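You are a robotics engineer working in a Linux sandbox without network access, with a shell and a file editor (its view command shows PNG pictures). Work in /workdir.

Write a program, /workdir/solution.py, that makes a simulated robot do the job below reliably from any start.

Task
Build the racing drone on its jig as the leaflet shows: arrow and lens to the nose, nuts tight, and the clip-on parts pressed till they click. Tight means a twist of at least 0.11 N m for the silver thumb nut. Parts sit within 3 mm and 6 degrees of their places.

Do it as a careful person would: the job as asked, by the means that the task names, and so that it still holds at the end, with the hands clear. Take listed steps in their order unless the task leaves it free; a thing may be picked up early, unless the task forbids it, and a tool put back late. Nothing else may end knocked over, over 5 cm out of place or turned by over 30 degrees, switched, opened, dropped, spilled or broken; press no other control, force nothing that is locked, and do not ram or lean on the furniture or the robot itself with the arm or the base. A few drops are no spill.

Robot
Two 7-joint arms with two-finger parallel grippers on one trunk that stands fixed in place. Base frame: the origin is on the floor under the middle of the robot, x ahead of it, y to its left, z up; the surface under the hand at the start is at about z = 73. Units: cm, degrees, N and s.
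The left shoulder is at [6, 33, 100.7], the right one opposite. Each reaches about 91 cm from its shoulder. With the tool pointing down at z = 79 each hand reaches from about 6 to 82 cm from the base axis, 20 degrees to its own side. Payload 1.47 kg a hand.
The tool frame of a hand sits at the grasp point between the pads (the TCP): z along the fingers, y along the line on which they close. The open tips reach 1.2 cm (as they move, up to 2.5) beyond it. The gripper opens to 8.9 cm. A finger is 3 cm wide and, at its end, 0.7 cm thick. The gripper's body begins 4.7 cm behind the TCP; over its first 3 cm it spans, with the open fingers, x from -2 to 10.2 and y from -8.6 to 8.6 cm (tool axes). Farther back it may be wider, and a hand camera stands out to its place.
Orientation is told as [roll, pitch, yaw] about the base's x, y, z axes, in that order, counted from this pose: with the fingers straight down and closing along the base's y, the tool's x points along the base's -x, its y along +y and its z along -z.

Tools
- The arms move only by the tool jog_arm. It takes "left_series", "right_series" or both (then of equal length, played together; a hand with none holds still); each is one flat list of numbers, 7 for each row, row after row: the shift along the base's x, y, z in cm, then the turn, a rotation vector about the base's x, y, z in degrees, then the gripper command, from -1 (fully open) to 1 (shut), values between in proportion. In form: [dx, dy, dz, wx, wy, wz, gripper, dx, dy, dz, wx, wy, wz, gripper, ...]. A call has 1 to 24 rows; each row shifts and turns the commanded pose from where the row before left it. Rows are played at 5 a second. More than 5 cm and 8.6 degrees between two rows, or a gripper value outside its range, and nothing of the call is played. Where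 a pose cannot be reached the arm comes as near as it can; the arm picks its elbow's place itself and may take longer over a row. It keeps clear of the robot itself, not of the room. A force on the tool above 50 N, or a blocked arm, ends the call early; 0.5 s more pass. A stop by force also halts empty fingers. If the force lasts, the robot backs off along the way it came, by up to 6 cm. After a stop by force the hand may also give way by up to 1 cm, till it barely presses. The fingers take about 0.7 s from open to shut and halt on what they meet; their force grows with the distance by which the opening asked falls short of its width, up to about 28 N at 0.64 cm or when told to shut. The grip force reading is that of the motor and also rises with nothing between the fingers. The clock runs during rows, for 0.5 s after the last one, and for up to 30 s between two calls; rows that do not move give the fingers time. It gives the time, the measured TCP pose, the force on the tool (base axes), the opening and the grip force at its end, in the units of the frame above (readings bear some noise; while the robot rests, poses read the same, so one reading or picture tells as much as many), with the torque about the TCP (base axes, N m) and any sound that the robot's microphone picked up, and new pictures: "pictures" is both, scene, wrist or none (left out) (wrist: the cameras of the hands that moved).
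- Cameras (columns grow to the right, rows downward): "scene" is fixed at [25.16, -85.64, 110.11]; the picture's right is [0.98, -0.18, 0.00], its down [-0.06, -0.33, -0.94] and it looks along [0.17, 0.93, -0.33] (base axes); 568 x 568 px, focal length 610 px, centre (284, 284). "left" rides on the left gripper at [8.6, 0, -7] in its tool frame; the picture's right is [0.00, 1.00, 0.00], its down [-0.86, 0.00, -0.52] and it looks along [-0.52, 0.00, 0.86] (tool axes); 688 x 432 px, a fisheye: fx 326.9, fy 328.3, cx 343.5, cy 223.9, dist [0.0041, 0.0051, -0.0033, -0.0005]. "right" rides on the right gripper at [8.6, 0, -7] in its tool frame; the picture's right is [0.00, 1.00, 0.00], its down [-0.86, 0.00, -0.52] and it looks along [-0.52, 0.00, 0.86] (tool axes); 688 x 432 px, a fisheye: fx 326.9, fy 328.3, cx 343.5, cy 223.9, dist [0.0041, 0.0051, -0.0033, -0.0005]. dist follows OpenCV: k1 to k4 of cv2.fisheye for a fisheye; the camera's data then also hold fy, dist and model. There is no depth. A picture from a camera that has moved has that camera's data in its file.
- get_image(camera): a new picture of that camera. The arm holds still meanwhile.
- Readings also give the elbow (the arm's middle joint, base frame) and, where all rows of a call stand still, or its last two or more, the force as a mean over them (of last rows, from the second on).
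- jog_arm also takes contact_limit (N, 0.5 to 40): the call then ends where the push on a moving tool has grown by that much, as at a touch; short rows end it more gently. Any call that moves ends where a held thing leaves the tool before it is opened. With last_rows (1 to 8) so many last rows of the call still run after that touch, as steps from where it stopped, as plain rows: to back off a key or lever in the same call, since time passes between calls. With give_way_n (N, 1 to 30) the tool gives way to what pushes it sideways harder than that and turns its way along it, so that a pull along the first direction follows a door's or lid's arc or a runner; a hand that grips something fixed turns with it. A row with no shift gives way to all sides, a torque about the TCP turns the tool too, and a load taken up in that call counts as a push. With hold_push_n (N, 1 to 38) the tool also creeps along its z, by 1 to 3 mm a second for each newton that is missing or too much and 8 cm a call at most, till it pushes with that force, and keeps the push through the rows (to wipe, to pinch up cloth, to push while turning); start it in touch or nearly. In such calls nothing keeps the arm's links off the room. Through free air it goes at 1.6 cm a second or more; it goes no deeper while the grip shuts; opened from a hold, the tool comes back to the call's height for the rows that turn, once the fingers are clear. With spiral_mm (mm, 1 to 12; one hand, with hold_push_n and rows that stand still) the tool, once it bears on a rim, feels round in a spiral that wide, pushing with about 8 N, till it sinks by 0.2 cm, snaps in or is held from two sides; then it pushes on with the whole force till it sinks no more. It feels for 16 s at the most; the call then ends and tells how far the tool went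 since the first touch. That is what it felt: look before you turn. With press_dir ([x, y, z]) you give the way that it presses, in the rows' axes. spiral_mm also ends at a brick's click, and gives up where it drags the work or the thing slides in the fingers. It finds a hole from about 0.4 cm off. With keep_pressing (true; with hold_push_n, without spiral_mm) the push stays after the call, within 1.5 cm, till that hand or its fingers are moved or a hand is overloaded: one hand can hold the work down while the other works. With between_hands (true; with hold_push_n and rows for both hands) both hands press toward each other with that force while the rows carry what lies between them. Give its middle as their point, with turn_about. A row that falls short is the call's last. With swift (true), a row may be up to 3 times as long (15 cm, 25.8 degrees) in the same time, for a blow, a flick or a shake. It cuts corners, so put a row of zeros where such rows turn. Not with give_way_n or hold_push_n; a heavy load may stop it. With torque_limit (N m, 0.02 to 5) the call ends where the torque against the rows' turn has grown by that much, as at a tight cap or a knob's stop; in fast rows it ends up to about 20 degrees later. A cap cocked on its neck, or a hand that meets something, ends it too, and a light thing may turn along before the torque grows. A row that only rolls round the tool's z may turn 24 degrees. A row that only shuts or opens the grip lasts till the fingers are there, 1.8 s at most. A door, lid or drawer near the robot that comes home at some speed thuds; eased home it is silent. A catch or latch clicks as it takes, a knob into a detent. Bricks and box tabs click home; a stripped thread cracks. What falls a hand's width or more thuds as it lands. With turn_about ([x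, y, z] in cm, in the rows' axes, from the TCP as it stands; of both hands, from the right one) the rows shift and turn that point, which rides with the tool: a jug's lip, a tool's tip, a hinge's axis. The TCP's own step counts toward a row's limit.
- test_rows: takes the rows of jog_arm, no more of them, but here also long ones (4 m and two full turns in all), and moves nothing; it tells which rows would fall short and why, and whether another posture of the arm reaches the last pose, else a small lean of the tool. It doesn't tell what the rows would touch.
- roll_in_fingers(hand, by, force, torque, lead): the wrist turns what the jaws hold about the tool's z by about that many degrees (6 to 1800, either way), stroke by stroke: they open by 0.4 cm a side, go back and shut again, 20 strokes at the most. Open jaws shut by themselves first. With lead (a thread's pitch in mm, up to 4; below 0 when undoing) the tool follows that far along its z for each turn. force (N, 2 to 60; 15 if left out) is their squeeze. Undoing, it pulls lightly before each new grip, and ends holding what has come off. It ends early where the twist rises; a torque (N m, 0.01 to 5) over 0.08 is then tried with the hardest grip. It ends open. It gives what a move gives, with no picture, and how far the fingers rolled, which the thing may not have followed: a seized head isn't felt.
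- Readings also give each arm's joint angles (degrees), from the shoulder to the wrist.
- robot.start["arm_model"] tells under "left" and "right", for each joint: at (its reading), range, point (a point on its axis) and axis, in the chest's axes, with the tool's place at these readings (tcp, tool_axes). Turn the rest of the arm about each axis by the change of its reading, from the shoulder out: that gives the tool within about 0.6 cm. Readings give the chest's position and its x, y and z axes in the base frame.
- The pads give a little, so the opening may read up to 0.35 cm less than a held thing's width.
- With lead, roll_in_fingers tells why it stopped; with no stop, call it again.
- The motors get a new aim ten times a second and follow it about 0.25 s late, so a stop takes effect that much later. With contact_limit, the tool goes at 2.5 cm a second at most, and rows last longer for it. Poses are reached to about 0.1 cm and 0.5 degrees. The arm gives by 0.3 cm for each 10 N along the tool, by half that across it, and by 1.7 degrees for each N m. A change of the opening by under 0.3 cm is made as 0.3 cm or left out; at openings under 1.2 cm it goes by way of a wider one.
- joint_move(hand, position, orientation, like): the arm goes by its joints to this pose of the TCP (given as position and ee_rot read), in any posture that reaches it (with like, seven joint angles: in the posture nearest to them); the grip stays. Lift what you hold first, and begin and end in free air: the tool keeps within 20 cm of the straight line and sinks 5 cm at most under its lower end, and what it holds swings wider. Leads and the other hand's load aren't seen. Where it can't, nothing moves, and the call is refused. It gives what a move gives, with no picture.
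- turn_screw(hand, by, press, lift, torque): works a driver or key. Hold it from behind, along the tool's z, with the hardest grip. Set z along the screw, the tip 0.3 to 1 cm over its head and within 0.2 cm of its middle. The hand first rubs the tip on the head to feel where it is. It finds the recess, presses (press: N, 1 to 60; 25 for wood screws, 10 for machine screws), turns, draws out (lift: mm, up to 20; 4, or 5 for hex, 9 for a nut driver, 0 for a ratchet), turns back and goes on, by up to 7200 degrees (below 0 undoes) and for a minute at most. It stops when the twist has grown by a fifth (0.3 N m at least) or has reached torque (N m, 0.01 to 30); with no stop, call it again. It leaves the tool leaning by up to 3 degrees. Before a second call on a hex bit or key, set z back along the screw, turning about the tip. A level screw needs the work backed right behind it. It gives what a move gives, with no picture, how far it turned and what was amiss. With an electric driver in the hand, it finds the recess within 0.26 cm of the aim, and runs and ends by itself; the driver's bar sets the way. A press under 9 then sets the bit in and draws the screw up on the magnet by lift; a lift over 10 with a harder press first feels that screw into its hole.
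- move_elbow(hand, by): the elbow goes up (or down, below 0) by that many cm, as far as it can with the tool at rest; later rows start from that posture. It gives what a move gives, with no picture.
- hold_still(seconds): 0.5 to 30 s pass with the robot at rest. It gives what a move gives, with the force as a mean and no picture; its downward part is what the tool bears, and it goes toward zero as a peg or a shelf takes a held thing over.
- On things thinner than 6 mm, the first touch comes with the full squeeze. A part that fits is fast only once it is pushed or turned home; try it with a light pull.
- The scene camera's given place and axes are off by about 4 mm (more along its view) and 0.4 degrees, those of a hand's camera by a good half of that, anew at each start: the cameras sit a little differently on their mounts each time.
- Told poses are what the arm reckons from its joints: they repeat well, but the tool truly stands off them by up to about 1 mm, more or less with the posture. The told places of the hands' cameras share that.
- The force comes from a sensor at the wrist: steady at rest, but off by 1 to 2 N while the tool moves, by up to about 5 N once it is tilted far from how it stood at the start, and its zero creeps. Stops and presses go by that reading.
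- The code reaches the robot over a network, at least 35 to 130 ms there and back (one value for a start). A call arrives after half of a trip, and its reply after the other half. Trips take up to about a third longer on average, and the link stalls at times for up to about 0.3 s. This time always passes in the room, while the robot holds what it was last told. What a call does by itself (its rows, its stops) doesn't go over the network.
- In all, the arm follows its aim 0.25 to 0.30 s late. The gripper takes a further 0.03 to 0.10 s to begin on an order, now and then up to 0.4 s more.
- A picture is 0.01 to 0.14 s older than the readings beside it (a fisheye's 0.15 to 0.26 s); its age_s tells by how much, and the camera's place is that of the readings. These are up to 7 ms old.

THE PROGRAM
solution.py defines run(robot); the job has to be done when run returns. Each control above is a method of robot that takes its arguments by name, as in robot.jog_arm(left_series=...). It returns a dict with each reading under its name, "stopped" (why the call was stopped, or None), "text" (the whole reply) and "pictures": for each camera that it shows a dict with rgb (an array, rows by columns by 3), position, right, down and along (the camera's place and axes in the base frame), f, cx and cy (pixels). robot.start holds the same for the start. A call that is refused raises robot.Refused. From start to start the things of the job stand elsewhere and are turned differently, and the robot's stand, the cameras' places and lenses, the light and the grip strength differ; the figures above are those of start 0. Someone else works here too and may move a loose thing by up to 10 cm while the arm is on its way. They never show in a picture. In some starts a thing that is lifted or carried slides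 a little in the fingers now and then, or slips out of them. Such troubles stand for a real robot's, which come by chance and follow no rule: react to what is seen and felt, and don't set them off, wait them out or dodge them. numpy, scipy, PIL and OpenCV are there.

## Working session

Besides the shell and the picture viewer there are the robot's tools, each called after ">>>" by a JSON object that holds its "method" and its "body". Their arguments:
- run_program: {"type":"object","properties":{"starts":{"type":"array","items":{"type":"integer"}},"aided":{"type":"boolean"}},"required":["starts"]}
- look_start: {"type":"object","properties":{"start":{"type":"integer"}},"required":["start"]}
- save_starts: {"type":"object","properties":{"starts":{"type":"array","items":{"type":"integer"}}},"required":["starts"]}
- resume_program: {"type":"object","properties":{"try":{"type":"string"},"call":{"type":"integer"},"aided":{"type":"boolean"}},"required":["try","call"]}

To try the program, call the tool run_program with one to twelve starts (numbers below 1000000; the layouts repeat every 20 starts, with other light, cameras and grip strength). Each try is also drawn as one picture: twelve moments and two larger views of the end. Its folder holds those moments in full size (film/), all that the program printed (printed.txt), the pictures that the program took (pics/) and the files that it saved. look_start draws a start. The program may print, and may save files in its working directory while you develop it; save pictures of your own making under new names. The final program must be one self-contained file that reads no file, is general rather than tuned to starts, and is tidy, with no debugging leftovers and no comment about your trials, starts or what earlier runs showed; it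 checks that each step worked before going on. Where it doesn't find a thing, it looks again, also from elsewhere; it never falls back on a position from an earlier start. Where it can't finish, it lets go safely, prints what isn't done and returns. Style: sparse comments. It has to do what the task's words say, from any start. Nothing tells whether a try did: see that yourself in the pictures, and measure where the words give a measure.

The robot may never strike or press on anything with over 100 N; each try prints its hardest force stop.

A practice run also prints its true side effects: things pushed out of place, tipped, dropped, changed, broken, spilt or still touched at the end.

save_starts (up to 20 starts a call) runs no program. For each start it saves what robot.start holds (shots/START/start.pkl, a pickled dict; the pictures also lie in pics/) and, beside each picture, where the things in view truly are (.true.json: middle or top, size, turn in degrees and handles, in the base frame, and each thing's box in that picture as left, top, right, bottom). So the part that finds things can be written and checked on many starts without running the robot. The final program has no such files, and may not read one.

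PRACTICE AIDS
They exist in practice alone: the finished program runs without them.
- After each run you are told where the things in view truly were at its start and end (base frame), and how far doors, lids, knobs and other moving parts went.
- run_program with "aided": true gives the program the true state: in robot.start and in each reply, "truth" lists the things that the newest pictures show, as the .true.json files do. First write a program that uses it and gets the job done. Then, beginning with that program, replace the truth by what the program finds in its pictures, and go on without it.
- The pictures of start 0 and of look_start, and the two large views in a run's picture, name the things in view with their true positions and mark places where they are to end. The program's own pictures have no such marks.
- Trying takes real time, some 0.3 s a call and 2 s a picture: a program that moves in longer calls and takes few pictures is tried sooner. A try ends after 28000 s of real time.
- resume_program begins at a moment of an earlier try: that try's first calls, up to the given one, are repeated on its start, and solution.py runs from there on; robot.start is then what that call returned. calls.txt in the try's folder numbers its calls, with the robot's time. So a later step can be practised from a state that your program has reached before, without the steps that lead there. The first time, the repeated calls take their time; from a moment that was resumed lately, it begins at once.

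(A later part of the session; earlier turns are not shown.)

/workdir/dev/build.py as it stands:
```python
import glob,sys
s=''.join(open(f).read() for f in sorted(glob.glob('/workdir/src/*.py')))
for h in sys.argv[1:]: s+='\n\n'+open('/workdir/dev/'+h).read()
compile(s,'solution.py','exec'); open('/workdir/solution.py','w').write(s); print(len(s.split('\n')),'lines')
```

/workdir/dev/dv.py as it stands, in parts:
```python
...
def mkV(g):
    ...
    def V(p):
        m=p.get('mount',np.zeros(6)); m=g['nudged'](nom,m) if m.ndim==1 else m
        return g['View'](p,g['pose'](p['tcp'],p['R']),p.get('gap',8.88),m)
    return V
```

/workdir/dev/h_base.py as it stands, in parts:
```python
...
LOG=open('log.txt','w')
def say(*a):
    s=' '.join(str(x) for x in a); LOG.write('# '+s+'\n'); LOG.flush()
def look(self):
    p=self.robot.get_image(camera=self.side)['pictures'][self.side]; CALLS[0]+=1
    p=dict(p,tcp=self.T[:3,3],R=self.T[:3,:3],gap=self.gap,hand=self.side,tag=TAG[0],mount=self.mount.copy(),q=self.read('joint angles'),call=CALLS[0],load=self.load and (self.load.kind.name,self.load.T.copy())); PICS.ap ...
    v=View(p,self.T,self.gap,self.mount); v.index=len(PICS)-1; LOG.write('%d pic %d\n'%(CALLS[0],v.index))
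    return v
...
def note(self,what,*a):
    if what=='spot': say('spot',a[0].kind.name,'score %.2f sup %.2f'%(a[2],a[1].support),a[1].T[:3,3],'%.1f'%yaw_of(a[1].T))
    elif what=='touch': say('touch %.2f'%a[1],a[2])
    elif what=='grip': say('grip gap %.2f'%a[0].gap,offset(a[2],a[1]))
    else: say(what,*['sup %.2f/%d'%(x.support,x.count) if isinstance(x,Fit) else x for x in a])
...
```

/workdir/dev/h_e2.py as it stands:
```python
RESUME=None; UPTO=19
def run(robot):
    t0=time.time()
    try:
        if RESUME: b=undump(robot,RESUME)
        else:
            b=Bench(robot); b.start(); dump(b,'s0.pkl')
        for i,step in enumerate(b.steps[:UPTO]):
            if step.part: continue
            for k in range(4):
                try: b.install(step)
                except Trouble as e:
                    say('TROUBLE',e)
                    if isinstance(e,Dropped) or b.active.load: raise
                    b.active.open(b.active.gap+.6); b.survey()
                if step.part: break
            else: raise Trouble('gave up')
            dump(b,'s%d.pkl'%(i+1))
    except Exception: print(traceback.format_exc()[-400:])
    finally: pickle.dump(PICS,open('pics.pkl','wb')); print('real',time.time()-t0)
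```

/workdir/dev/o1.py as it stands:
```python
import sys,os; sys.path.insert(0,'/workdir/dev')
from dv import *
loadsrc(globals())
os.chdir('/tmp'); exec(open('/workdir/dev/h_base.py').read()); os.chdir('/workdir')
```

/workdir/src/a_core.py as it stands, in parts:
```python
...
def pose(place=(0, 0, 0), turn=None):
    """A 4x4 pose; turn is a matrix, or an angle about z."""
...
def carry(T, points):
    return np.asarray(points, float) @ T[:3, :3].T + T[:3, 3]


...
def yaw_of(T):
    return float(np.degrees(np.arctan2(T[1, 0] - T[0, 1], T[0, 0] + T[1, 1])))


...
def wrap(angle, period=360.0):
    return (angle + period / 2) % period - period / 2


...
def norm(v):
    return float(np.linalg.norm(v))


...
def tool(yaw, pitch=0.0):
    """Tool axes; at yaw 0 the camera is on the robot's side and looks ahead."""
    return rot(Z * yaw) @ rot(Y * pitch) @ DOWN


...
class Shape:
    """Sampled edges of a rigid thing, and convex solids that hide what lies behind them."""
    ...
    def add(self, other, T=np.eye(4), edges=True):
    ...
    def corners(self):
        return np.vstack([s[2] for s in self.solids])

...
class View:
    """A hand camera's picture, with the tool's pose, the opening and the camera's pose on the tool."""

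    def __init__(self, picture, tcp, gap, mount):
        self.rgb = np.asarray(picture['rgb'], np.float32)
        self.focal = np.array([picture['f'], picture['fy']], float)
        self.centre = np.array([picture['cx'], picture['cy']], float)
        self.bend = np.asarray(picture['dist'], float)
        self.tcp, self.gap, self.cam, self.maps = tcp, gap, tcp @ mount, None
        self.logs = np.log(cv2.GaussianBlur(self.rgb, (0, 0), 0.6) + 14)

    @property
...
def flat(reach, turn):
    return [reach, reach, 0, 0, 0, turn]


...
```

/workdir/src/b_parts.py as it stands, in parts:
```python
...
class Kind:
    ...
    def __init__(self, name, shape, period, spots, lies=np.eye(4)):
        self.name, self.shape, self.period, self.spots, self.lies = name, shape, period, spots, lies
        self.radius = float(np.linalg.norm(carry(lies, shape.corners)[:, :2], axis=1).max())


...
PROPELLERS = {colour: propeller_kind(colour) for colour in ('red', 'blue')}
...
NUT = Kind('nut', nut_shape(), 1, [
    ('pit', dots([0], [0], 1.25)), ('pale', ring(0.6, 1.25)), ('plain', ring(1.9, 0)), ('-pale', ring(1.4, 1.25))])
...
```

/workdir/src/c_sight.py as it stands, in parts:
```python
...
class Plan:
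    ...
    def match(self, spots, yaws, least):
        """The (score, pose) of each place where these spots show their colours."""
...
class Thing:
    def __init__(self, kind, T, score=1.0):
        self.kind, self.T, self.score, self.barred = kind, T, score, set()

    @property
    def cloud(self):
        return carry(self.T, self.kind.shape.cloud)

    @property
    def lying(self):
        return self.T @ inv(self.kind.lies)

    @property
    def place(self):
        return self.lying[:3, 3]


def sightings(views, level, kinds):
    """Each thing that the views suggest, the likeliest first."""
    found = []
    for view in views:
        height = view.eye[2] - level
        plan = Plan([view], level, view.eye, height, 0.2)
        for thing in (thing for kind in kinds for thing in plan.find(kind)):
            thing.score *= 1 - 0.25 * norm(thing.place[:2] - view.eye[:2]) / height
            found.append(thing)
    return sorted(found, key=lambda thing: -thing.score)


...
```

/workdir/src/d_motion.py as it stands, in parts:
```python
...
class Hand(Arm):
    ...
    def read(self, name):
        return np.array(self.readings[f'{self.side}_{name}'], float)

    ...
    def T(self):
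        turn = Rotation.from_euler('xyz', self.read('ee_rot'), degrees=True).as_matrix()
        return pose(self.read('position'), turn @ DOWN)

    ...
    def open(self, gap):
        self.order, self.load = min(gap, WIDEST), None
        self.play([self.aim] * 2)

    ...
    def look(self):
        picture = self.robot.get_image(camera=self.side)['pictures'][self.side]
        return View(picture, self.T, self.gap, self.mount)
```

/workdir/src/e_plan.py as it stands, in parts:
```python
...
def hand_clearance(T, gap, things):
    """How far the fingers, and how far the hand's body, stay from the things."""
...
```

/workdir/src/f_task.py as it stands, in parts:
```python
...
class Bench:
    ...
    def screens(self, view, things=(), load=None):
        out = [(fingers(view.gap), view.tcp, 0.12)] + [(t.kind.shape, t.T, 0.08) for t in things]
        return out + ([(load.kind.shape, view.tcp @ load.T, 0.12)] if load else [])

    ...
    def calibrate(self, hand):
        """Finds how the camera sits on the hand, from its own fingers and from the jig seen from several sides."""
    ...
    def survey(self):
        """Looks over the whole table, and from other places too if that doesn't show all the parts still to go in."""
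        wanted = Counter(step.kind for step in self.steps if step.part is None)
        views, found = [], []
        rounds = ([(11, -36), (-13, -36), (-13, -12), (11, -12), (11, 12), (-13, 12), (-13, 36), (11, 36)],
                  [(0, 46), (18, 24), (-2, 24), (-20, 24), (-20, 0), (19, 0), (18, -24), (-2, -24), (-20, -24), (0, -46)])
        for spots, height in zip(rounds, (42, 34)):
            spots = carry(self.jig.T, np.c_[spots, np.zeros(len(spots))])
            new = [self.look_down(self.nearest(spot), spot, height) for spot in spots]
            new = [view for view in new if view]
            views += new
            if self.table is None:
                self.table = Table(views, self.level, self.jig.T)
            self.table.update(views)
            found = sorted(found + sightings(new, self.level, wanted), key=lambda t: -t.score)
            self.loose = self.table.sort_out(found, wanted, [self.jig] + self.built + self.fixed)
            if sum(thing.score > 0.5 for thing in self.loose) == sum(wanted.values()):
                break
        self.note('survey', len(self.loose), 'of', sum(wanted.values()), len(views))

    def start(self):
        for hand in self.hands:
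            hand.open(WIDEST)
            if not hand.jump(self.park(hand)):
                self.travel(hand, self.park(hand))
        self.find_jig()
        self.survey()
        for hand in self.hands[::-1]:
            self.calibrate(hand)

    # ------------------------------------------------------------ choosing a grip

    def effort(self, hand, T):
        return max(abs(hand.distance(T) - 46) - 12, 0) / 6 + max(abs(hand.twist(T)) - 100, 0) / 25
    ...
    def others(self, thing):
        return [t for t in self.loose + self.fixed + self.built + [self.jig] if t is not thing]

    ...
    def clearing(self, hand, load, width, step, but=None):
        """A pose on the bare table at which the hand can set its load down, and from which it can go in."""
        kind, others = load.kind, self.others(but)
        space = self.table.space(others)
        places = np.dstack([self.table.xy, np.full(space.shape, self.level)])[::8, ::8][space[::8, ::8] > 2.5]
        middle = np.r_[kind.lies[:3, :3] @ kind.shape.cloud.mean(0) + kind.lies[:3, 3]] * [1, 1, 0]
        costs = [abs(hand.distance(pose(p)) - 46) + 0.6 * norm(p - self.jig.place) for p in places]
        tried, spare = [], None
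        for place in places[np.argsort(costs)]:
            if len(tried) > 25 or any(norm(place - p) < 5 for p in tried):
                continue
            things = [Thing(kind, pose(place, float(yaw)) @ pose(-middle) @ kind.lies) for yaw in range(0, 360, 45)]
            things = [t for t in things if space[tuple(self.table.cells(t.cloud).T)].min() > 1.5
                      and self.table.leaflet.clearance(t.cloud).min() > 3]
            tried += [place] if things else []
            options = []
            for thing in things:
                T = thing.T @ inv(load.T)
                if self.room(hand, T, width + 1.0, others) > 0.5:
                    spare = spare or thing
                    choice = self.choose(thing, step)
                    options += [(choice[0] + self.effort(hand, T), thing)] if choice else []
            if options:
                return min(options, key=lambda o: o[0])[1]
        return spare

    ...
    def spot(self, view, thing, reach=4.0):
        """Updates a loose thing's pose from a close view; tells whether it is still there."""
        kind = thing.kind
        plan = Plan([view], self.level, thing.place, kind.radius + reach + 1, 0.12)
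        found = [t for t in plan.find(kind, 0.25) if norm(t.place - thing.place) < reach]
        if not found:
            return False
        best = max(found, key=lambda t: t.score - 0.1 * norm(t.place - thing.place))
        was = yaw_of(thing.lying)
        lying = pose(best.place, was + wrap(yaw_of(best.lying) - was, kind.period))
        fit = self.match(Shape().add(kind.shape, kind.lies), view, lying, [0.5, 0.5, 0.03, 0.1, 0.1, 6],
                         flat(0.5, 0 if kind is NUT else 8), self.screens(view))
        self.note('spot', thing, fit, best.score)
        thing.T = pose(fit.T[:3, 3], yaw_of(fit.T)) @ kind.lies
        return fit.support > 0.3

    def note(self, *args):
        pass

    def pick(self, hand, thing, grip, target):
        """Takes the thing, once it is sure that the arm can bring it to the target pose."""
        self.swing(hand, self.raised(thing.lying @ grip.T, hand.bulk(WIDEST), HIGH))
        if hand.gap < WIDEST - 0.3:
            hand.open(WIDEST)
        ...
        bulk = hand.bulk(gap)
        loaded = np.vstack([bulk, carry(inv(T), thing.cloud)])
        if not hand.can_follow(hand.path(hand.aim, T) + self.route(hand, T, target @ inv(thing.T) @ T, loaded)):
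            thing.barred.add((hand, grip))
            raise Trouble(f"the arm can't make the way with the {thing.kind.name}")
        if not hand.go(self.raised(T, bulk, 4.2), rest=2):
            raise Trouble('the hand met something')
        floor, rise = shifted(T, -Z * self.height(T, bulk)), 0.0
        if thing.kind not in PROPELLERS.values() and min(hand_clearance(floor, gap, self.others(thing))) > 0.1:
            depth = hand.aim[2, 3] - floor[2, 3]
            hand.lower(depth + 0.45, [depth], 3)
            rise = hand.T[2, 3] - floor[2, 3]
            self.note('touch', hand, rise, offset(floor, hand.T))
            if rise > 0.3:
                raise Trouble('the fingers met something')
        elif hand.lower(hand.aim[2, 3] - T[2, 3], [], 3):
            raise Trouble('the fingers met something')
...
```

```bash
cd /workdir; python - <<'E'
p='src/f_task.py'; s=open(p).read()
a=s.index("        was = yaw_of(thing.lying)"); b=s.index("    def note(self")
s=s[:a]+'''        was = yaw_of(thing.lying)
        thing.T = pose(best.place, was + wrap(yaw_of(best.lying) - was, kind.period)) @ kind.lies
        return self.refine(view, thing, 0.5) > 0.3

    def refine(self, view, thing, reach):
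        """Fits a lying thing's edges to the view; returns the share of them that match."""
        kind = thing.kind
        fit = self.match(kind.lying_shape, view, thing.lying, [reach, reach, 0.03, 0.1, 0.1, 6],
                         flat(reach, 0 if kind is NUT else 8), self.screens(view))
        self.note('spot', thing, fit, thing.score)
        if fit.support > 0.3:
            thing.T = pose(fit.T[:3, 3], yaw_of(fit.T)) @ kind.lies
        return fit.support

'''+s[b:]
s=s.replace('''                break
        self.note('survey',''','''                break
        for thing in self.loose:
            self.refine(thing.view, thing, 0.8)
        self.note('survey',''')
s=s.replace('''        self.survey()
        for hand in self.hands[::-1]:
            self.calibrate(hand)
''','''        self.survey()
        for hand in self.hands[::-1]:
            self.calibrate(hand)
        for thing in self.loose:
            thing.view.cam = thing.view.tcp @ thing.view.hand.mount
            self.refine(thing.view, thing, 0.5)
''')
s=s.replace("if thing.kind not in PROPELLERS.values() and min(hand_clearance(floor, gap, self.others(thing))) > 0.1:","if min(hand_clearance(floor, gap, self.others(None))) > 0.05:")
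s=s.replace("middle = np.r_[kind.lies[:3, :3] @ kind.shape.cloud.mean(0) + kind.lies[:3, 3]] * [1, 1, 0]","middle = kind.lying_shape.cloud.mean(0) * [1, 1, 0]")
open(p,'w').write(s)
p='src/b_parts.py'; s=open(p).read()
s=s.replace('''        self.radius = float(np.linalg.norm(carry(lies, shape.corners)[:, :2], axis=1).max())''','''        self.lying_shape = Shape().add(shape, lies)
        self.radius = float(np.linalg.norm(self.lying_shape.corners[:, :2], axis=1).max())''')
open(p,'w').write(s)
p='src/c_sight.py'; s=open(p).read()
s=s.replace('''            found.append(thing)
''','''            thing.view = view
            found.append(thing)
''')
s=s.replace('''        self.kind, self.T, self.score, self.barred = kind, T, score, set()
''','''        self.kind, self.T, self.score = kind, T, score
        self.view, self.barred = None, set()
''')
open(p,'w').write(s)
p='src/a_core.py'; s=open(p).read()
s=s.replace('''    """A hand camera's picture, with the tool's pose, the opening and the camera's pose on the tool."""

    def __init__(self, picture, tcp, gap, mount):''','''    """A hand camera's picture, with the tool's pose and the opening when it was taken."""

    def __init__(self, picture, hand):''')
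s=s.replace('''        self.tcp, self.gap, self.cam, self.maps = tcp, gap, tcp @ mount, None
''','''        self.hand, self.tcp, self.gap, self.maps = hand, hand.T, hand.gap, None
''')
s=s.replace('''    @property
    def eye(self):''','''    @property
    def cam(self):
        return self.tcp @ self.hand.mount

    @property
    def eye(self):''')
open(p,'w').write(s)
p='src/d_motion.py'; s=open(p).read()
s=s.replace("return View(picture, self.T, self.gap, self.mount)","return View(picture, self)")
open(p,'w').write(s)
p='src/f_task.py'; s=open(p).read()
s=s.replace("            thing.view.cam = thing.view.tcp @ thing.view.hand.mount\n","")
open(p,'w').write(s)
p='dev/h_base.py'; s=open(p).read()
s=s.replace("v=View(p,self.T,self.gap,self.mount)","v=View(p,self)")
s=s.replace("if what=='spot': say(","if what=='spot' and a[0].view is not None and sys._getframe(2).f_code.co_name!='spot': LOG.write('  refine %s %.2f sup %.2f %s %.1f\\n'%(a[0].kind.name,a[2],a[1].support,a[1].T[:3,3],yaw_of(a[1].T)))\n    elif what=='spot': say(")
open(p,'w').write(s)
p='dev/dv.py'; s=open(p).read()
s=s.replace("return g['View'](p,g['pose'](p['tcp'],p['R']),p.get('gap',8.88),m)","import types\n        return g['View'](p,types.SimpleNamespace(T=g['pose'](p['tcp'],p['R']),gap=p.get('gap',8.88),mount=m))")
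open(p,'w').write(s)
E
python dev/build.py h_base.py h_e2.py
```

```text
1623 lines
```

>>> {"method": "run_program", "body": {"starts": [0]}}

```text
start 0: the program ran to its end; ended at 117 s after 71 calls; force stops 0; side effects: none; picture: runs/015_start0/film.png
truly, at the start (base frame, cm): red motor arm middle [34.0, 32.0, 74.5], turned -77.0 degrees; blue motor arm middle [38.4, -20.7, 74.5], turned 179.0 degrees; red motor arm middle [75.0, 40.7, 74.5], turned -65.0 degrees; blue motor arm middle [40.9, 0.9, 74.5], turned -178.0 degrees; gold clamp plate middle [57.9, 29.1, 74.3], turned -107.0 degrees; green speed board middle [66.2, 39.9, 73.4], turned 169.0 degrees; purple flight board middle [47.5, 30.3, 73.4], turned -33.0 degrees; drone top deck middle [44.7, -13.0, 74.7], turned -179.0 degrees; orange camera pod middle [32.7, 14.6, 74.3], turned 37.0 degrees; green antenna mount middle [32.0, 20.6, 73.9], turned -174.0 degrees; silver thumb nut middle [33.7, 9.7, 73.6], turned -15.0 degrees; silver thumb nut middle [51.8, -0.3, 73.6], turned 22.0 degrees; silver thumb nut middle [52.5, -12.0, 73.6], turned 124.0 degrees; silver thumb nut middle [64.9, -5.7, 73.6], turned 76.0 degrees; yellow clip-in battery middle [63.0, 14.2, 74.6], turned -165.0 degrees; red quick-release propeller middle [44.3, 45.9, 73.8], turned -14.0 degrees
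truly, at the end (base frame, cm): red motor arm middle [30.8, 33.4, 74.1], turned -84.0 degrees; blue motor arm middle [38.4, -20.7, 74.5], turned 179.0 degrees; red motor arm middle [75.0, 40.7, 74.5], turned -65.0 degrees; blue motor arm middle [43.5, 8.0, 76.2], turned -135.0 degrees; gold clamp plate middle [57.9, 29.1, 74.3], turned -107.0 degrees; green speed board middle [66.2, 39.9, 73.4], turned 169.0 degrees; purple flight board middle [47.5, 30.3, 73.4], turned -33.0 degrees; drone top deck middle [44.7, -13.0, 74.7], turned -179.0 degrees; orange camera pod middle [32.7, 14.6, 74.3], turned 37.0 degrees; green antenna mount middle [32.0, 20.6, 73.9], turned -174.0 degrees; silver thumb nut middle [33.7, 9.7, 73.6], turned -15.0 degrees; silver thumb nut middle [51.8, -0.3, 73.6], turned 22.0 degrees; silver thumb nut middle [52.5, -12.0, 73.6], turned 124.0 degrees; silver thumb nut middle [64.9, -5.7, 73.6], turned 76.0 degrees; yellow clip-in battery middle [63.0, 14.2, 74.6], turned -165.0 degrees; red quick-release propeller middle [44.3, 45.9, 73.8], turned -14.0 degrees
), height), rest=2):
           ~~~~~~~~~~~^^^^^^^^^^^^^^^^^^^^^^^^^^^^^^^^^^^^^^^^^^^^^^^^^^^^^^^^^^^^^^^
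  File "solution.py", line 992, in follow
    return self.play(poses + poses[-1:] * rest, **options)
           ~~~~~~~~~^^^^^^^^^^^^^^^^^^^^^^^^^^^^^^^^^^^^^^
  File "solution.py", line 986, in play
    raise Dropped('the part left the fingers')
<run_path>.Dropped: the part left the fingers

real 53.68582606315613
```

```bash
cd /workdir; tail -14 runs/015_start0/log.txt | cut -c1-330; grep refine runs/015_start0/log.txt | tail -19; ls runs/015_start0/film
```

```text
# STATE s1.pkl call 61
# step red arm left 0
62 left jog_arm {'left_series': 2} -> [43.15  7.78 88.24] [   0.     0.2 -135. ] F[0.2 0.2 0. ] M[-0.04  0.04  0.  ] gap 8.88 
63 left joint_move {} -> [34.1  31.78 88.26] [  0.1   0.  -76.7] F[ 0.2 -0.1  0. ] M[0.   0.04 0.  ] gap 8.88 
64 pic 23
# spot red arm score 0.95 sup 0.85 [33.25 35.11 72.99] -77.0
65 left jog_arm {'left_series': 5} -> [34.04 31.7  79.73] [  0.1  -0.1 -76.8] F[ 0.   0.1 -0.1] M[-0.02  0.    0.  ] gap 2.49 
66 left jog_arm {'left_series': 14, 'contact_limit': 3} -> [34.14 31.69 75.51] [  0.1  -0.1 -76.8] F[0.2 0.1 0.5] M[-0.02  0.04  0.01] gap 2.49 stopped in row 13 (left hand): TOUCH
# touch -0.01 [-0.04  0.1   0.01 -0.1  -0.1  -0.23]
67 left jog_arm {'left_series': 2} -> [34.14 31.69 75.51] [  0.1  -0.1 -76.8] F[0.2 0.2 0.3] M[-0.03  0.04  0.  ] gap 2.49 
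68 left jog_arm {'left_series': 2} -> [34.01 31.69 75.5 ] [  0.1  -0.1 -77. ] F[ 0.4  0.  -0.2] M[-0.02  0.04  0.01] gap 1.44 
# grip gap 1.44 [-0.04 -0.09  0.04 -0.1   0.1  -0.23]
69 left jog_arm {'left_series': 17} -> [34.02 31.72 85.05] [  0.3  -0.1 -77.1] F[ 0.   0.2 -0.1] M[-0.04  0.01  0.  ] gap 0.00 stopped in row 4 (left hand): the held thing left the tool; the commanded pose is now the measured one
# TROUBLE the part left the fingers
  refine blue propeller 0.98 sup 0.62 [ 57.45 -20.62  73.  ] 56.3
  refine red propeller 0.97 sup 0.83 [44.24 47.08 73.  ] 5.9
  refine antenna 0.97 sup 0.92 [31.96 20.63 73.  ] -174.6
  refine nut 0.96 sup 0.96 [64.86 -5.71 73.  ] 0.8
  refine nut 0.95 sup 0.78 [51.74 -0.33 73.  ] -0.4
  refine blue propeller 0.95 sup 0.54 [ 40.28 -33.67  73.  ] 33.3
  refine red propeller 0.95 sup 0.88 [59.63 60.3  73.  ] 96.3
  refine nut 0.95 sup 0.87 [33.59  9.77 73.  ] 1.0
  refine red arm 0.95 sup 0.88 [33.22 35.2  73.  ] -76.8
  refine speed board 0.94 sup 0.64 [66.12 39.84 73.  ] 78.3
  refine red arm 0.94 sup 0.89 [73.5  43.55 72.99] -65.4
  refine nut 0.92 sup 0.80 [ 52.47 -12.03  73.  ] 0.6
  refine clamp plate 0.91 sup 0.87 [57.85 29.06 73.  ] 72.6
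  refine flight board 0.91 sup 0.64 [47.43 30.31 73.  ] -122.9
  refine blue arm 0.86 sup 0.89 [ 41.64 -20.69  73.  ] 178.8
  refine deck 0.81 sup 0.74 [ 44.73 -13.02  73.  ] 90.8
  refine blue arm 0.79 sup 0.84 [44.13  0.97 73.  ] -177.9
  refine camera pod 0.77 sup 0.98 [32.33 15.05 73.  ] -51.4
  refine battery 0.68 sup 0.89 [62.91 14.17 73.  ] 104.3
00_0s.png
01_12s.png
02_19s.png
03_32s.png
04_51s.png
05_57s.png
06_71s.png
07_76s.png
08_88s.png
09_104s.png
10_110s.png
11_117s.png
```

View /workdir/runs/015_start0/film.png

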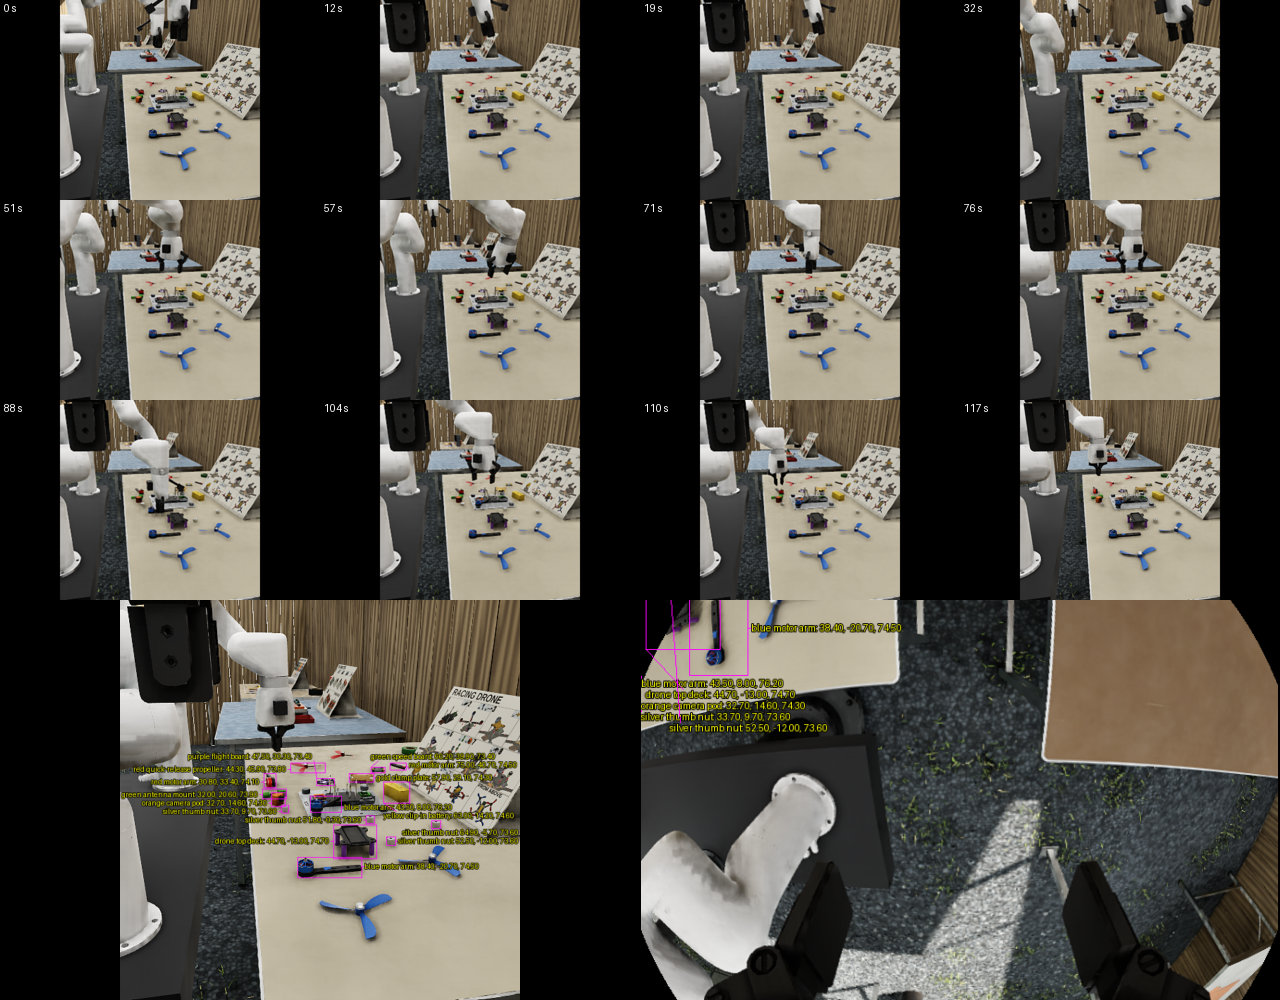

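```bash
cd /workdir
sed -i 's/if isinstance(e,Dropped) or b.active.load: raise/if b.active.load: raise/; s/b.active.open(b.active.gap+.6); b.survey()/b.active.open(b.active.gap+.6); b.swing(b.active,b.raised(b.active.aim,b.active.bulk(),HIGH)); b.active.open(WIDEST); b.survey()/' dev/h_e2.py; python dev/build.py h_base.py h_e2.py
```

```text
1623 lines
```

>>> {"method": "run_program", "body": {"starts": [0,1]}}

```text
start 0: the program ran to its end; ended at 1145 s after 355 calls; force stops 0; side effects: quad battery is still touched; picture: runs/016_start0/film.png
truly, at the start (base frame, cm): red motor arm middle [34.0, 32.0, 74.5], turned -77.0 degrees; blue motor arm middle [38.4, -20.7, 74.5], turned 179.0 degrees; red motor arm middle [75.0, 40.7, 74.5], turned -65.0 degrees; blue motor arm middle [40.9, 0.9, 74.5], turned -178.0 degrees; gold clamp plate middle [57.9, 29.1, 74.3], turned -107.0 degrees; green speed board middle [66.2, 39.9, 73.4], turned 169.0 degrees; purple flight board middle [47.5, 30.3, 73.4], turned -33.0 degrees; drone top deck middle [44.7, -13.0, 74.7], turned -179.0 degrees; orange camera pod middle [32.7, 14.6, 74.3], turned 37.0 degrees; green antenna mount middle [32.0, 20.6, 73.9], turned -174.0 degrees; silver thumb nut middle [33.7, 9.7, 73.6], turned -15.0 degrees; silver thumb nut middle [51.8, -0.3, 73.6], turned 22.0 degrees; silver thumb nut middle [52.5, -12.0, 73.6], turned 124.0 degrees; silver thumb nut middle [64.9, -5.7, 73.6], turned 76.0 degrees; yellow clip-in battery middle [63.0, 14.2, 74.6], turned -165.0 degrees; red quick-release propeller middle [44.3, 45.9, 73.8], turned -14.0 degrees
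truly, at the end (base frame, cm): red motor arm middle [53.5, 8.1, 76.2], turned -44.0 degrees; blue motor arm middle [53.4, 18.1, 76.2], turned 46.0 degrees; red motor arm middle [43.5, 17.9, 76.2], turned 136.0 degrees; blue motor arm middle [43.5, 8.0, 76.2], turned -135.0 degrees; gold clamp plate middle [48.5, 12.9, 75.4], turned -90.0 degrees; green speed board middle [48.5, 13.0, 76.0], turned 90.0 degrees; purple flight board middle [48.5, 13.0, 76.8], turned -90.0 degrees; drone top deck middle [48.4, 13.0, 77.3], turned -90.0 degrees; orange camera pod middle [42.2, 13.0, 76.1], turned -90.0 degrees; green antenna mount middle [54.3, 13.0, 77.7], turned -180.0 degrees; silver thumb nut middle [51.2, 10.3, 79.3], turned -40.0 degrees; silver thumb nut middle [45.8, 10.3, 79.3], turned -2.0 degrees; silver thumb nut middle [45.8, 15.7, 79.3], turned 126.0 degrees; silver thumb nut middle [51.2, 15.7, 79.3], turned 36.0 degrees; yellow clip-in battery middle [48.5, 13.1, 82.4], turned -90.0 degrees; red quick-release propeller middle [44.3, 45.9, 73.8], turned -14.0 degrees
Traceback (most recent call last):
  File "solution.py", line 1613, in run
    try: b.install(step)
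         ~~~~~~~~~^^^^^^
  File "solution.py", line 1528, in install
    seat = self.insert(hand, step, goal)
  File "solution.py", line 1499, in insert
    raise Trouble(f"the {step.kind.name} won't go on")
<run_path>.Trouble: the battery won't go on

real 1010.1335546970367

start 1: the program ran to its end; ended at 377 s after 230 calls; force stops 0; side effects: quad antenna is still touched; picture: runs/016_start1/film.png
truly, at the start (base frame, cm): red motor arm middle [34.8, 28.9, 74.5], turned 99.0 degrees; blue motor arm middle [35.6, -9.8, 74.5], turned 92.0 degrees; red motor arm middle [42.1, 25.8, 74.5], turned 84.0 degrees; blue motor arm middle [43.8, -9.0, 74.5], turned -113.0 degrees; gold clamp plate middle [65.4, 32.6, 74.3], turned -87.0 degrees; green speed board middle [68.4, -3.1, 73.4], turned 52.0 degrees; purple flight board middle [37.4, 9.1, 73.4], turned 101.0 degrees; drone top deck middle [59.5, -14.5, 74.7], turned -142.0 degrees; orange camera pod middle [39.8, 1.8, 74.3], turned 127.0 degrees; green antenna mount middle [33.3, 18.5, 73.9], turned 46.0 degrees; silver thumb nut middle [71.6, -11.7, 73.6], turned 2.0 degrees; silver thumb nut middle [71.1, -16.4, 73.6], turned -46.0 degrees; silver thumb nut middle [33.1, 0.1, 73.6], turned -145.0 degrees; silver thumb nut middle [40.7, -20.4, 73.6], turned 3.0 degrees; yellow clip-in battery middle [70.4, 21.5, 74.6], turned 177.0 degrees; red quick-release propeller middle [38.6, 44.5, 73.8], turned -69.0 degrees
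truly, at the end (base frame, cm): red motor arm middle [48.6, 13.0, 76.2], turned 135.0 degrees; blue motor arm middle [58.6, 13.0, 76.2], turned 45.0 degrees; red motor arm middle [58.5, 3.0, 76.2], turned -45.0 degrees; blue motor arm middle [48.6, 3.0, 76.2], turned -135.0 degrees; gold clamp plate middle [53.5, 8.0, 75.4], turned -90.0 degrees; green speed board middle [53.6, 8.0, 76.0], turned 90.0 degrees; purple flight board middle [53.6, 8.0, 76.8], turned -90.0 degrees; drone top deck middle [59.5, -14.5, 74.7], turned -142.0 degrees; orange camera pod middle [39.8, 1.8, 74.3], turned 127.0 degrees; green antenna mount middle [59.3, 8.0, 80.1], turned -88.0 degrees; silver thumb nut middle [71.6, -11.7, 73.6], turned 2.0 degrees; silver thumb nut middle [33.1, 0.1, 73.6], turned -145.0 degrees; silver thumb nut middle [40.7, -20.4, 73.6], turned 3.0 degrees; yellow clip-in battery middle [70.4, 21.5, 74.6], turned 177.0 degrees; red quick-release propeller middle [38.6, 44.5, 73.8], turned -69.0 degrees; blue quick-release propeller middle [53.4, -30.7, 73.8], turned 79.0 degrees
Traceback (most recent call last):
  File "solution.py", line 1613, in run
    try: b.install(step)
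         ~~~~~~~~~^^^^^^
  File "solution.py", line 1528, in install
    seat = self.insert(hand, step, goal)
  File "solution.py", line 1499, in insert
    raise Trouble(f"the {step.kind.name} won't go on")
<run_path>.Trouble: the antenna won't go on

real 201.84591913223267
```

```bash
cd /workdir; sed -n '/STATE s7/,/STATE s11/p' runs/016_start0/log.txt | grep -v -e '  refine' -e ' pic ' | grep -e '^#' -e '^    ' -e roll -e hold_push | cut -c1-330
```

```text
# STATE s7.pkl call 164
# fetch antenna right 0 [31.97 20.65 73.  ] [49.05 -4.66 73.  ] -45.00000000000002
# spot antenna score 0.97 sup 0.88 [31.95 20.55 73.  ] -174.3
# touch -0.03 [-0.01 -0.03  0.03  0.1  -0.1   0.04]
# grip gap 1.80 [-0.02 -0.   -0.05 -0.04  0.1   0.1 ]
# step antenna right 50
# spot antenna score 1.00 sup 0.88 [48.96 -4.54 73.  ] -45.2
# touch 0.10 [ 0.05 -0.01 -0.09  0.04  0.2  -0.11]
# grip gap 1.47 [ 0.06  0.03 -0.05  0.03 -0.2  -0.13]
# load sup 0.85/147 [-0.11 -0.02 -0.01  0.01 -0.23  0.04] sup 0.83/148 [-0.05 -0.01 -0.03  0.02 -1.72 -0.  ]
# jig sup 0.81/255 [-0.07  0.01  0.01  0.07 -0.01  0.03]
# aligned [ 0.02  0.01  1.02  0.04  0.26 -0.09]
# lowered [ 0.05 -0.03  0.21 -0.03  0.26 -0.16] [1.4 1.1 1.4]
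191 right jog_arm {'right_series': 12, 'hold_push_n': 12, 'press_dir': [0, 0, -1]} -> [52.23 13.04 80.53] [  0.  -41.9   0. ] F[-0.6 -1.7 12.6] M[-0.25  0.06 -0.06] gap 1.47 
# pressed 12 False [ 0.14  0.07  0.17  0.12 -0.33 -0.22]
192 right jog_arm {'right_series': 12, 'hold_push_n': 22, 'press_dir': [0, 0, -1]} -> [52.29 13.07 80.38] [  0.5 -42.6  -0.5] F[-5.1 -4.8 22.6] M[-0.27 -0.19 -0.17] gap 1.53 
    heard: snap
# pressed 22 False [ 0.27  0.13  0.05  0.49 -1.04 -0.39]
193 right jog_arm {'right_series': 12, 'hold_push_n': 34, 'press_dir': [0, 0, -1]} -> [52.55 13.07 79.26] [  0.9 -43.3  -1.2] F[-6.3 -8.8 33.7] M[-0.31 -0.32 -0.2 ] gap 1.47 
# pressed 34 False [ 0.6   0.14 -1.04  0.77 -1.74 -0.82]
# check sup 0.74/183 [ 0.07  0.01  0.06  0.02 -0.26  0.19]
# STATE s8.pkl call 197
# step camera pod right 0
# spot camera pod score 0.82 sup 0.87 [32.4  14.98 73.  ] -52.7
# touch -0.01 [-0.02 -0.02  0.01  0.    0.2  -0.04]
# grip gap 2.61 [-0.06  0.04  0.03  0.   -0.3  -0.04]
# load sup 0.94/81 [-0.08 -0.04 -0.01  0.03  0.35 -0.01] sup 0.94/81 [-0.07 -0.05 -0.03  0.07  0.69 -0.07]
# jig sup 0.82/342 [ 0.03 -0.    0.    0.09  0.02 -0.03]
# aligned [-0.03 -0.02  1.06  0.08 -0.07  0.07]
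# lowered [-0.05 -0.07  0.17  0.08 -0.07  0.07] [-0.1 -0.1  1. ]
210 right jog_arm {'right_series': 12, 'hold_push_n': 12, 'press_dir': [0, 0, -1]} -> [42.7  13.09 78.22] [   0.3   -0.1 -180. ] F[-4.1 -4.6 11.5] M[-0.14  0.12 -0.04] gap 2.61 
# pressed 12 False [-0.06 -0.09  0.14  0.18 -0.07 -0.03]
211 right jog_arm {'right_series': 12, 'hold_push_n': 22, 'press_dir': [0, 0, -1]} -> [42.65 13.06 78.11] [   0.2    0.1 -180. ] F[ -8.7 -10.   22.5] M[-0.25  0.09 -0.04] gap 2.61 
    heard: snap
# pressed 22 False [-0.02 -0.06  0.03  0.08  0.13 -0.03]
212 right jog_arm {'right_series': 12, 'hold_push_n': 34, 'press_dir': [0, 0, -1]} -> [42.67 13.05 78.04] [  0.3  -0.1 180. ] F[-13.  -15.   34.3] M[-0.42  0.26 -0.05] gap 2.61 
# pressed 34 False [-0.03 -0.05 -0.04  0.18 -0.07 -0.03]
# check sup 0.56/158 [-0.04 -0.03  0.04  0.09 -0.12 -0.03]
# STATE s9.pkl call 216
# step deck left 0
# spot deck score 0.79 sup 0.72 [ 44.66 -13.04  72.99] 90.7
# touch -0.06 [-0.03  0.    0.06 -0.1   0.   -0.14]
# grip gap 5.49 [-0.05 -0.02  0.01 -0.1  -0.   -0.14]
# load sup 0.84/474 [-0.1   0.02 -0.   -0.01 -0.06  0.1 ] sup 0.84/474 [-0.1   0.02 -0.   -0.01 -0.07  0.1 ]
# jig sup 0.88/361 [-0.01 -0.01 -0.    0.04 -0.01 -0.02]
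# aligned [-0.01 -0.04  4.84  0.06 -0.15 -0.17]
# lowered [-0.04 -0.01  0.12 -0.04  0.05 -0.07] [0.  0.1 0.2]
# check sup 0.56/523 [-0.01 -0.05  0.04 -0.12 -0.56 -0.01]
# STATE s10.pkl call 232
# step nut left 0
# spot nut score 0.95 sup 1.00 [51.68 -0.31 73.  ] 0.1
# touch -0.06 [-0.01  0.03  0.06  0.    0.   -0.04]
# grip gap 1.80 [ 0.02  0.01  0.01  0.    0.   -0.04]
# load sup 0.84/92 [-0.04 -0.02 -0.    0.    0.11 -0.02] sup 0.88/92 [-0.08 -0.02  0.05  0.02  1.76 -0.02]
# jig sup 0.88/284 [ 0.04  0.04  0.    0.   -0.01  0.03]
# aligned [ 0.01 -0.03  1.75  0.09 -0.06  0.09]
# lowered [ 0.03 -0.02  0.61  0.09 -0.06  0.09] [0.1 0.3 0.6]
244 left roll_in_fingers {'by': 1800, 'force': 15, 'torque': 0.15, 'lead': 0.8} -> [45.65 10.32 82.03] [  0.8   0.4 -10.5] F[ 0.1  0.  -0.1] M[0.   0.02 0.01] gap 2.76 
    fingers rolled: 1150.0 | strokes: 7
# roll [45.65 10.32 82.03] clock: 503.4
245 left roll_in_fingers {'by': 1800, 'force': 15, 'torque': 0.15, 'lead': 0.8} -> [45.73 10.26 81.91] [ 0.6 -1.1 65.8] F[0.1 0.4 0. ] M[-0.06  0.01  0.  ] gap 2.67 the twist at the wrist rose to the torque asked for
    fingers rolled: 1048.0 | strokes: 8 | stopped: the twist at the wrist rose to the torque asked for
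# roll [45.73 10.26 81.91] clock: 578.8
# check sup 0.97/134 [ 0.05  0.09  0.09 -0.33  0.24 -0.01]
# STATE s11.pkl call 249
```

```bash
cd /workdir; sed -n '/STATE s11/,$p' runs/016_start0/log.txt | grep -v -e '  refine' -e ' pic ' -e '# roll' -e '# grip' -e '# touch' | grep -e '^#' -e roll_in -e '^    ' | cut -c1-230 | head -62 | tail -52; echo; sed -n '/STATE s7/,$p' runs/016_start1/log.txt | grep -e '^#' -e '^    ' | cut -c1-200 | head -16
```

```text
    fingers rolled: 1087.0 | strokes: 8 | stopped: the twist at the wrist rose to the torque asked for
# check sup 0.82/134 [ 0.09 -0.07 -0.04  0.    0.29 -0.19]
# STATE s12.pkl call 266
# step nut left 0
# spot nut score 0.96 sup 0.93 [64.85 -5.7  73.  ] 0.2
# load sup 0.85/92 [-0.01 -0.    0.   -0.02  0.2   0.06] sup 0.92/92 [-0.06 -0.    0.07  0.02  1.76  0.08]
# jig sup 0.91/314 [-0.01  0.02  0.02  0.02  0.04  0.02]
# aligned [-0.01 -0.02  1.8  -0.18  0.18  0.08]
# lowered [-0.02 -0.02  0.62 -0.18  0.18  0.08] [-0.5 -0.1  0.2]
278 left roll_in_fingers {'by': 1800, 'force': 15, 'torque': 0.15, 'lead': 0.8} -> [51.11 15.64 81.99] [ 0.3 -0.6 -0.6] F[-0.1 -0.5  0. ] M[ 0.07 -0.03  0.  ] gap 2.79 
    fingers rolled: 1020.0 | strokes: 7
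279 left roll_in_fingers {'by': 1800, 'force': 15, 'torque': 0.15, 'lead': 0.8} -> [51.1  15.74 81.9 ] [  0.1  -0.9 -31.3] F[ 0.2 -0.2 -0.2] M[0.02 0.02 0.  ] gap 2.76 
    fingers rolled: 1110.0 | strokes: 7
280 left roll_in_fingers {'by': 1800, 'force': 15, 'torque': 0.15, 'lead': 0.8} -> [51.14 15.69 81.93] [-1.  -0.5 58.5] F[-0.2 -0.4 -0.1] M[ 0.06 -0.03  0.02] gap 2.67 the twist at the wrist rose to the torque asked for
    fingers rolled: 85.0 | strokes: 3 | stopped: the twist at the wrist rose to the torque asked for
# check sup 0.85/134 [ 0.13  0.07 -0.04 -0.23 -0.08 -0.05]
# STATE s13.pkl call 284
# step nut right 0
# spot nut score 0.92 sup 0.98 [ 52.46 -12.03  73.  ] 0.3
# load sup 0.68/91 [-0.05 -0.01 -0.   -0.    0.1   0.01] sup 0.58/91 [ 0.29 -0.01 -0.31 -0.02  4.72 -0.03]
# jig sup 0.89/347 [ 0.04 -0.01  0.03 -0.03  0.04 -0.01]
# aligned [-0.05 -0.    1.7  -0.01 -0.15 -0.14]
# lowered [-0.   -0.04  0.59 -0.01 -0.15 -0.14] [0.6 0.5 0.7]
297 right roll_in_fingers {'by': 1800, 'force': 15, 'torque': 0.15, 'lead': 0.8} -> [45.77 15.77 82.04] [ 0.6  0.3 59.2] F[0.2 0.  0.5] M[0.   0.   0.02] gap 2.67 
    fingers rolled: 1050.0 | strokes: 7
298 right roll_in_fingers {'by': 1800, 'force': 15, 'torque': 0.15, 'lead': 0.8} -> [45.77 15.74 81.76] [ 0.4 -0.2 58.2] F[ 0.3 -0.1  0.5] M[0.01 0.03 0.01] gap 2.61 
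    fingers rolled: 1080.0 | strokes: 7
299 right roll_in_fingers {'by': 1800, 'force': 15, 'torque': 0.15, 'lead': 0.8} -> [45.72 15.62 81.72] [  -0.6    0.4 -120.7] F[0.1 0.1 0.7] M[-0.02 -0.02  0.01] gap 2.61 the twist at the wrist rose to the torque asked for
    fingers rolled: 51.0 | strokes: 2 | stopped: the twist at the wrist rose to the torque asked for
# check sup 0.92/131 [-0.11 -0.06 -0.03  0.18 -0.22  0.08]
# STATE s14.pkl call 303
# step battery left 0
# spot battery score 0.69 sup 0.95 [62.91 14.12 73.  ] 104.7
# load sup 0.84/128 [-0.04  0.   -0.02 -0.11 -0.36  0.4 ] sup 0.74/129 [-0.08 -0.    0.01 -0.15 -0.8   0.2 ]
# jig sup 0.83/372 [ 0.03  0.01  0.01  0.04 -0.04  0.07]
# host sup 0.42/157 [-0.01  0.04 -0.   -0.06 -0.04 -0.88]
# aligned [-0.03  0.03  0.76  0.13 -0.09  0.11]
# lowered [-0.11 -0.03  0.48  0.12  0.51  0.11] [-0.3 -0.7  0.2]
# load sup 0.90/127 [ 0.01  0.   -0.01 -0.06 -0.03 -0.14] sup 0.71/129 [-0.15 -0.02  0.14  0.01 -1.17 -0.46]
# jig sup 0.84/372 [ 0.01  0.03  0.01  0.02 -0.03  0.  ]
# host sup 0.42/149 [-0.02 -0.02 -0.   -0.   -0.04  0.07]
# aligned [ 0.04  0.03  0.85  0.06 -0.03 -0.14]
# lowered [ 0.06  0.03  0.31  0.06 -0.03 -0.04] [-0.1 -0.4 -0.1]
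# load sup 0.86/128 [ 0.01  0.   -0.01 -0.05  0.01 -0.03] sup 0.77/128 [-0.02 -0.    0.01 -0.04 -0.19 -0.06]
# jig sup 0.83/371 [ 0.02  0.01  0.01  0.03 -0.05  0.05]
# host sup 0.40/148 [-0.03 -0.05 -0.   -0.   -0.06  0.  ]
# aligned [ 0.17  0.05  0.8   0.09  0.02 -0.09]
# lowered [ 0.13  0.05  0.31  0.09  0.02 -0.09] [ 0.  -0.3  0.2]
# load sup 0.88/128 [ 0.    0.   -0.   -0.03  0.    0.  ] sup 0.88/128 [ 0.01 -0.   -0.01 -0.07  0.03  0.05]
# jig sup 0.83/369 [ 0.02  0.    0.03  0.03 -0.03  0.02]
# host sup 0.45/136 [ 0.07 -0.03  0.    0.01  0.06 -0.14]
# aligned [-0.14  0.02  0.77  0.11 -0.11  0.09]

# STATE s7.pkl call 185
# step antenna left 50
# spot antenna score 0.86 sup 0.90 [33.24 18.31 73.  ] 46.3
# touch 0.17 [ 0.21 -0.17 -0.01 -0.17  0.1   0.14]
# grip gap 1.52 [ 0.02  0.13  0.12 -0.19 -0.1  -0.07]
# load sup 0.66/148 [-0.13 -0.08  0.   -0.1  -0.15  2.48] sup 0.82/148 [-0.2  -0.08  0.2  -0.36 -1.67  2.34]
# jig sup 0.68/294 [ 0.07 -0.29  0.08  0.02  0.08 -0.03]
# aligned [-0.    0.06  1.   -0.18  0.07  0.22]
# lowered [-0.02  0.01  0.68 -0.18  0.07  0.22] [1.8 1.6 2.8]
# load sup 0.62/148 [-0.   -0.01  0.01  0.02 -0.02  0.37] sup 0.83/148 [-0.07 -0.01  0.23 -0.14 -1.66  0.11]
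# jig sup 0.54/313 [ 0.07 -0.13  0.06 -0.02  0.03  0.02]
# aligned [-0.03  0.05  1.   -0.    0.1  -0.11]
# lowered [-0.04 -0.05  0.56 -0.    0.1  -0.11] [1.8 1.4 2.6]
# load sup 0.61/148 [-0.   -0.    0.01  0.05  0.    0.06] sup 0.80/147 [-0.11 -0.    0.31 -0.08 -2.12 -0.14]
# jig sup 0.62/298 [ 0.06 -0.24  0.06 -0.01  0.01  0.02]
# aligned [0.15 0.02 1.03 0.06 0.09 0.27]
```

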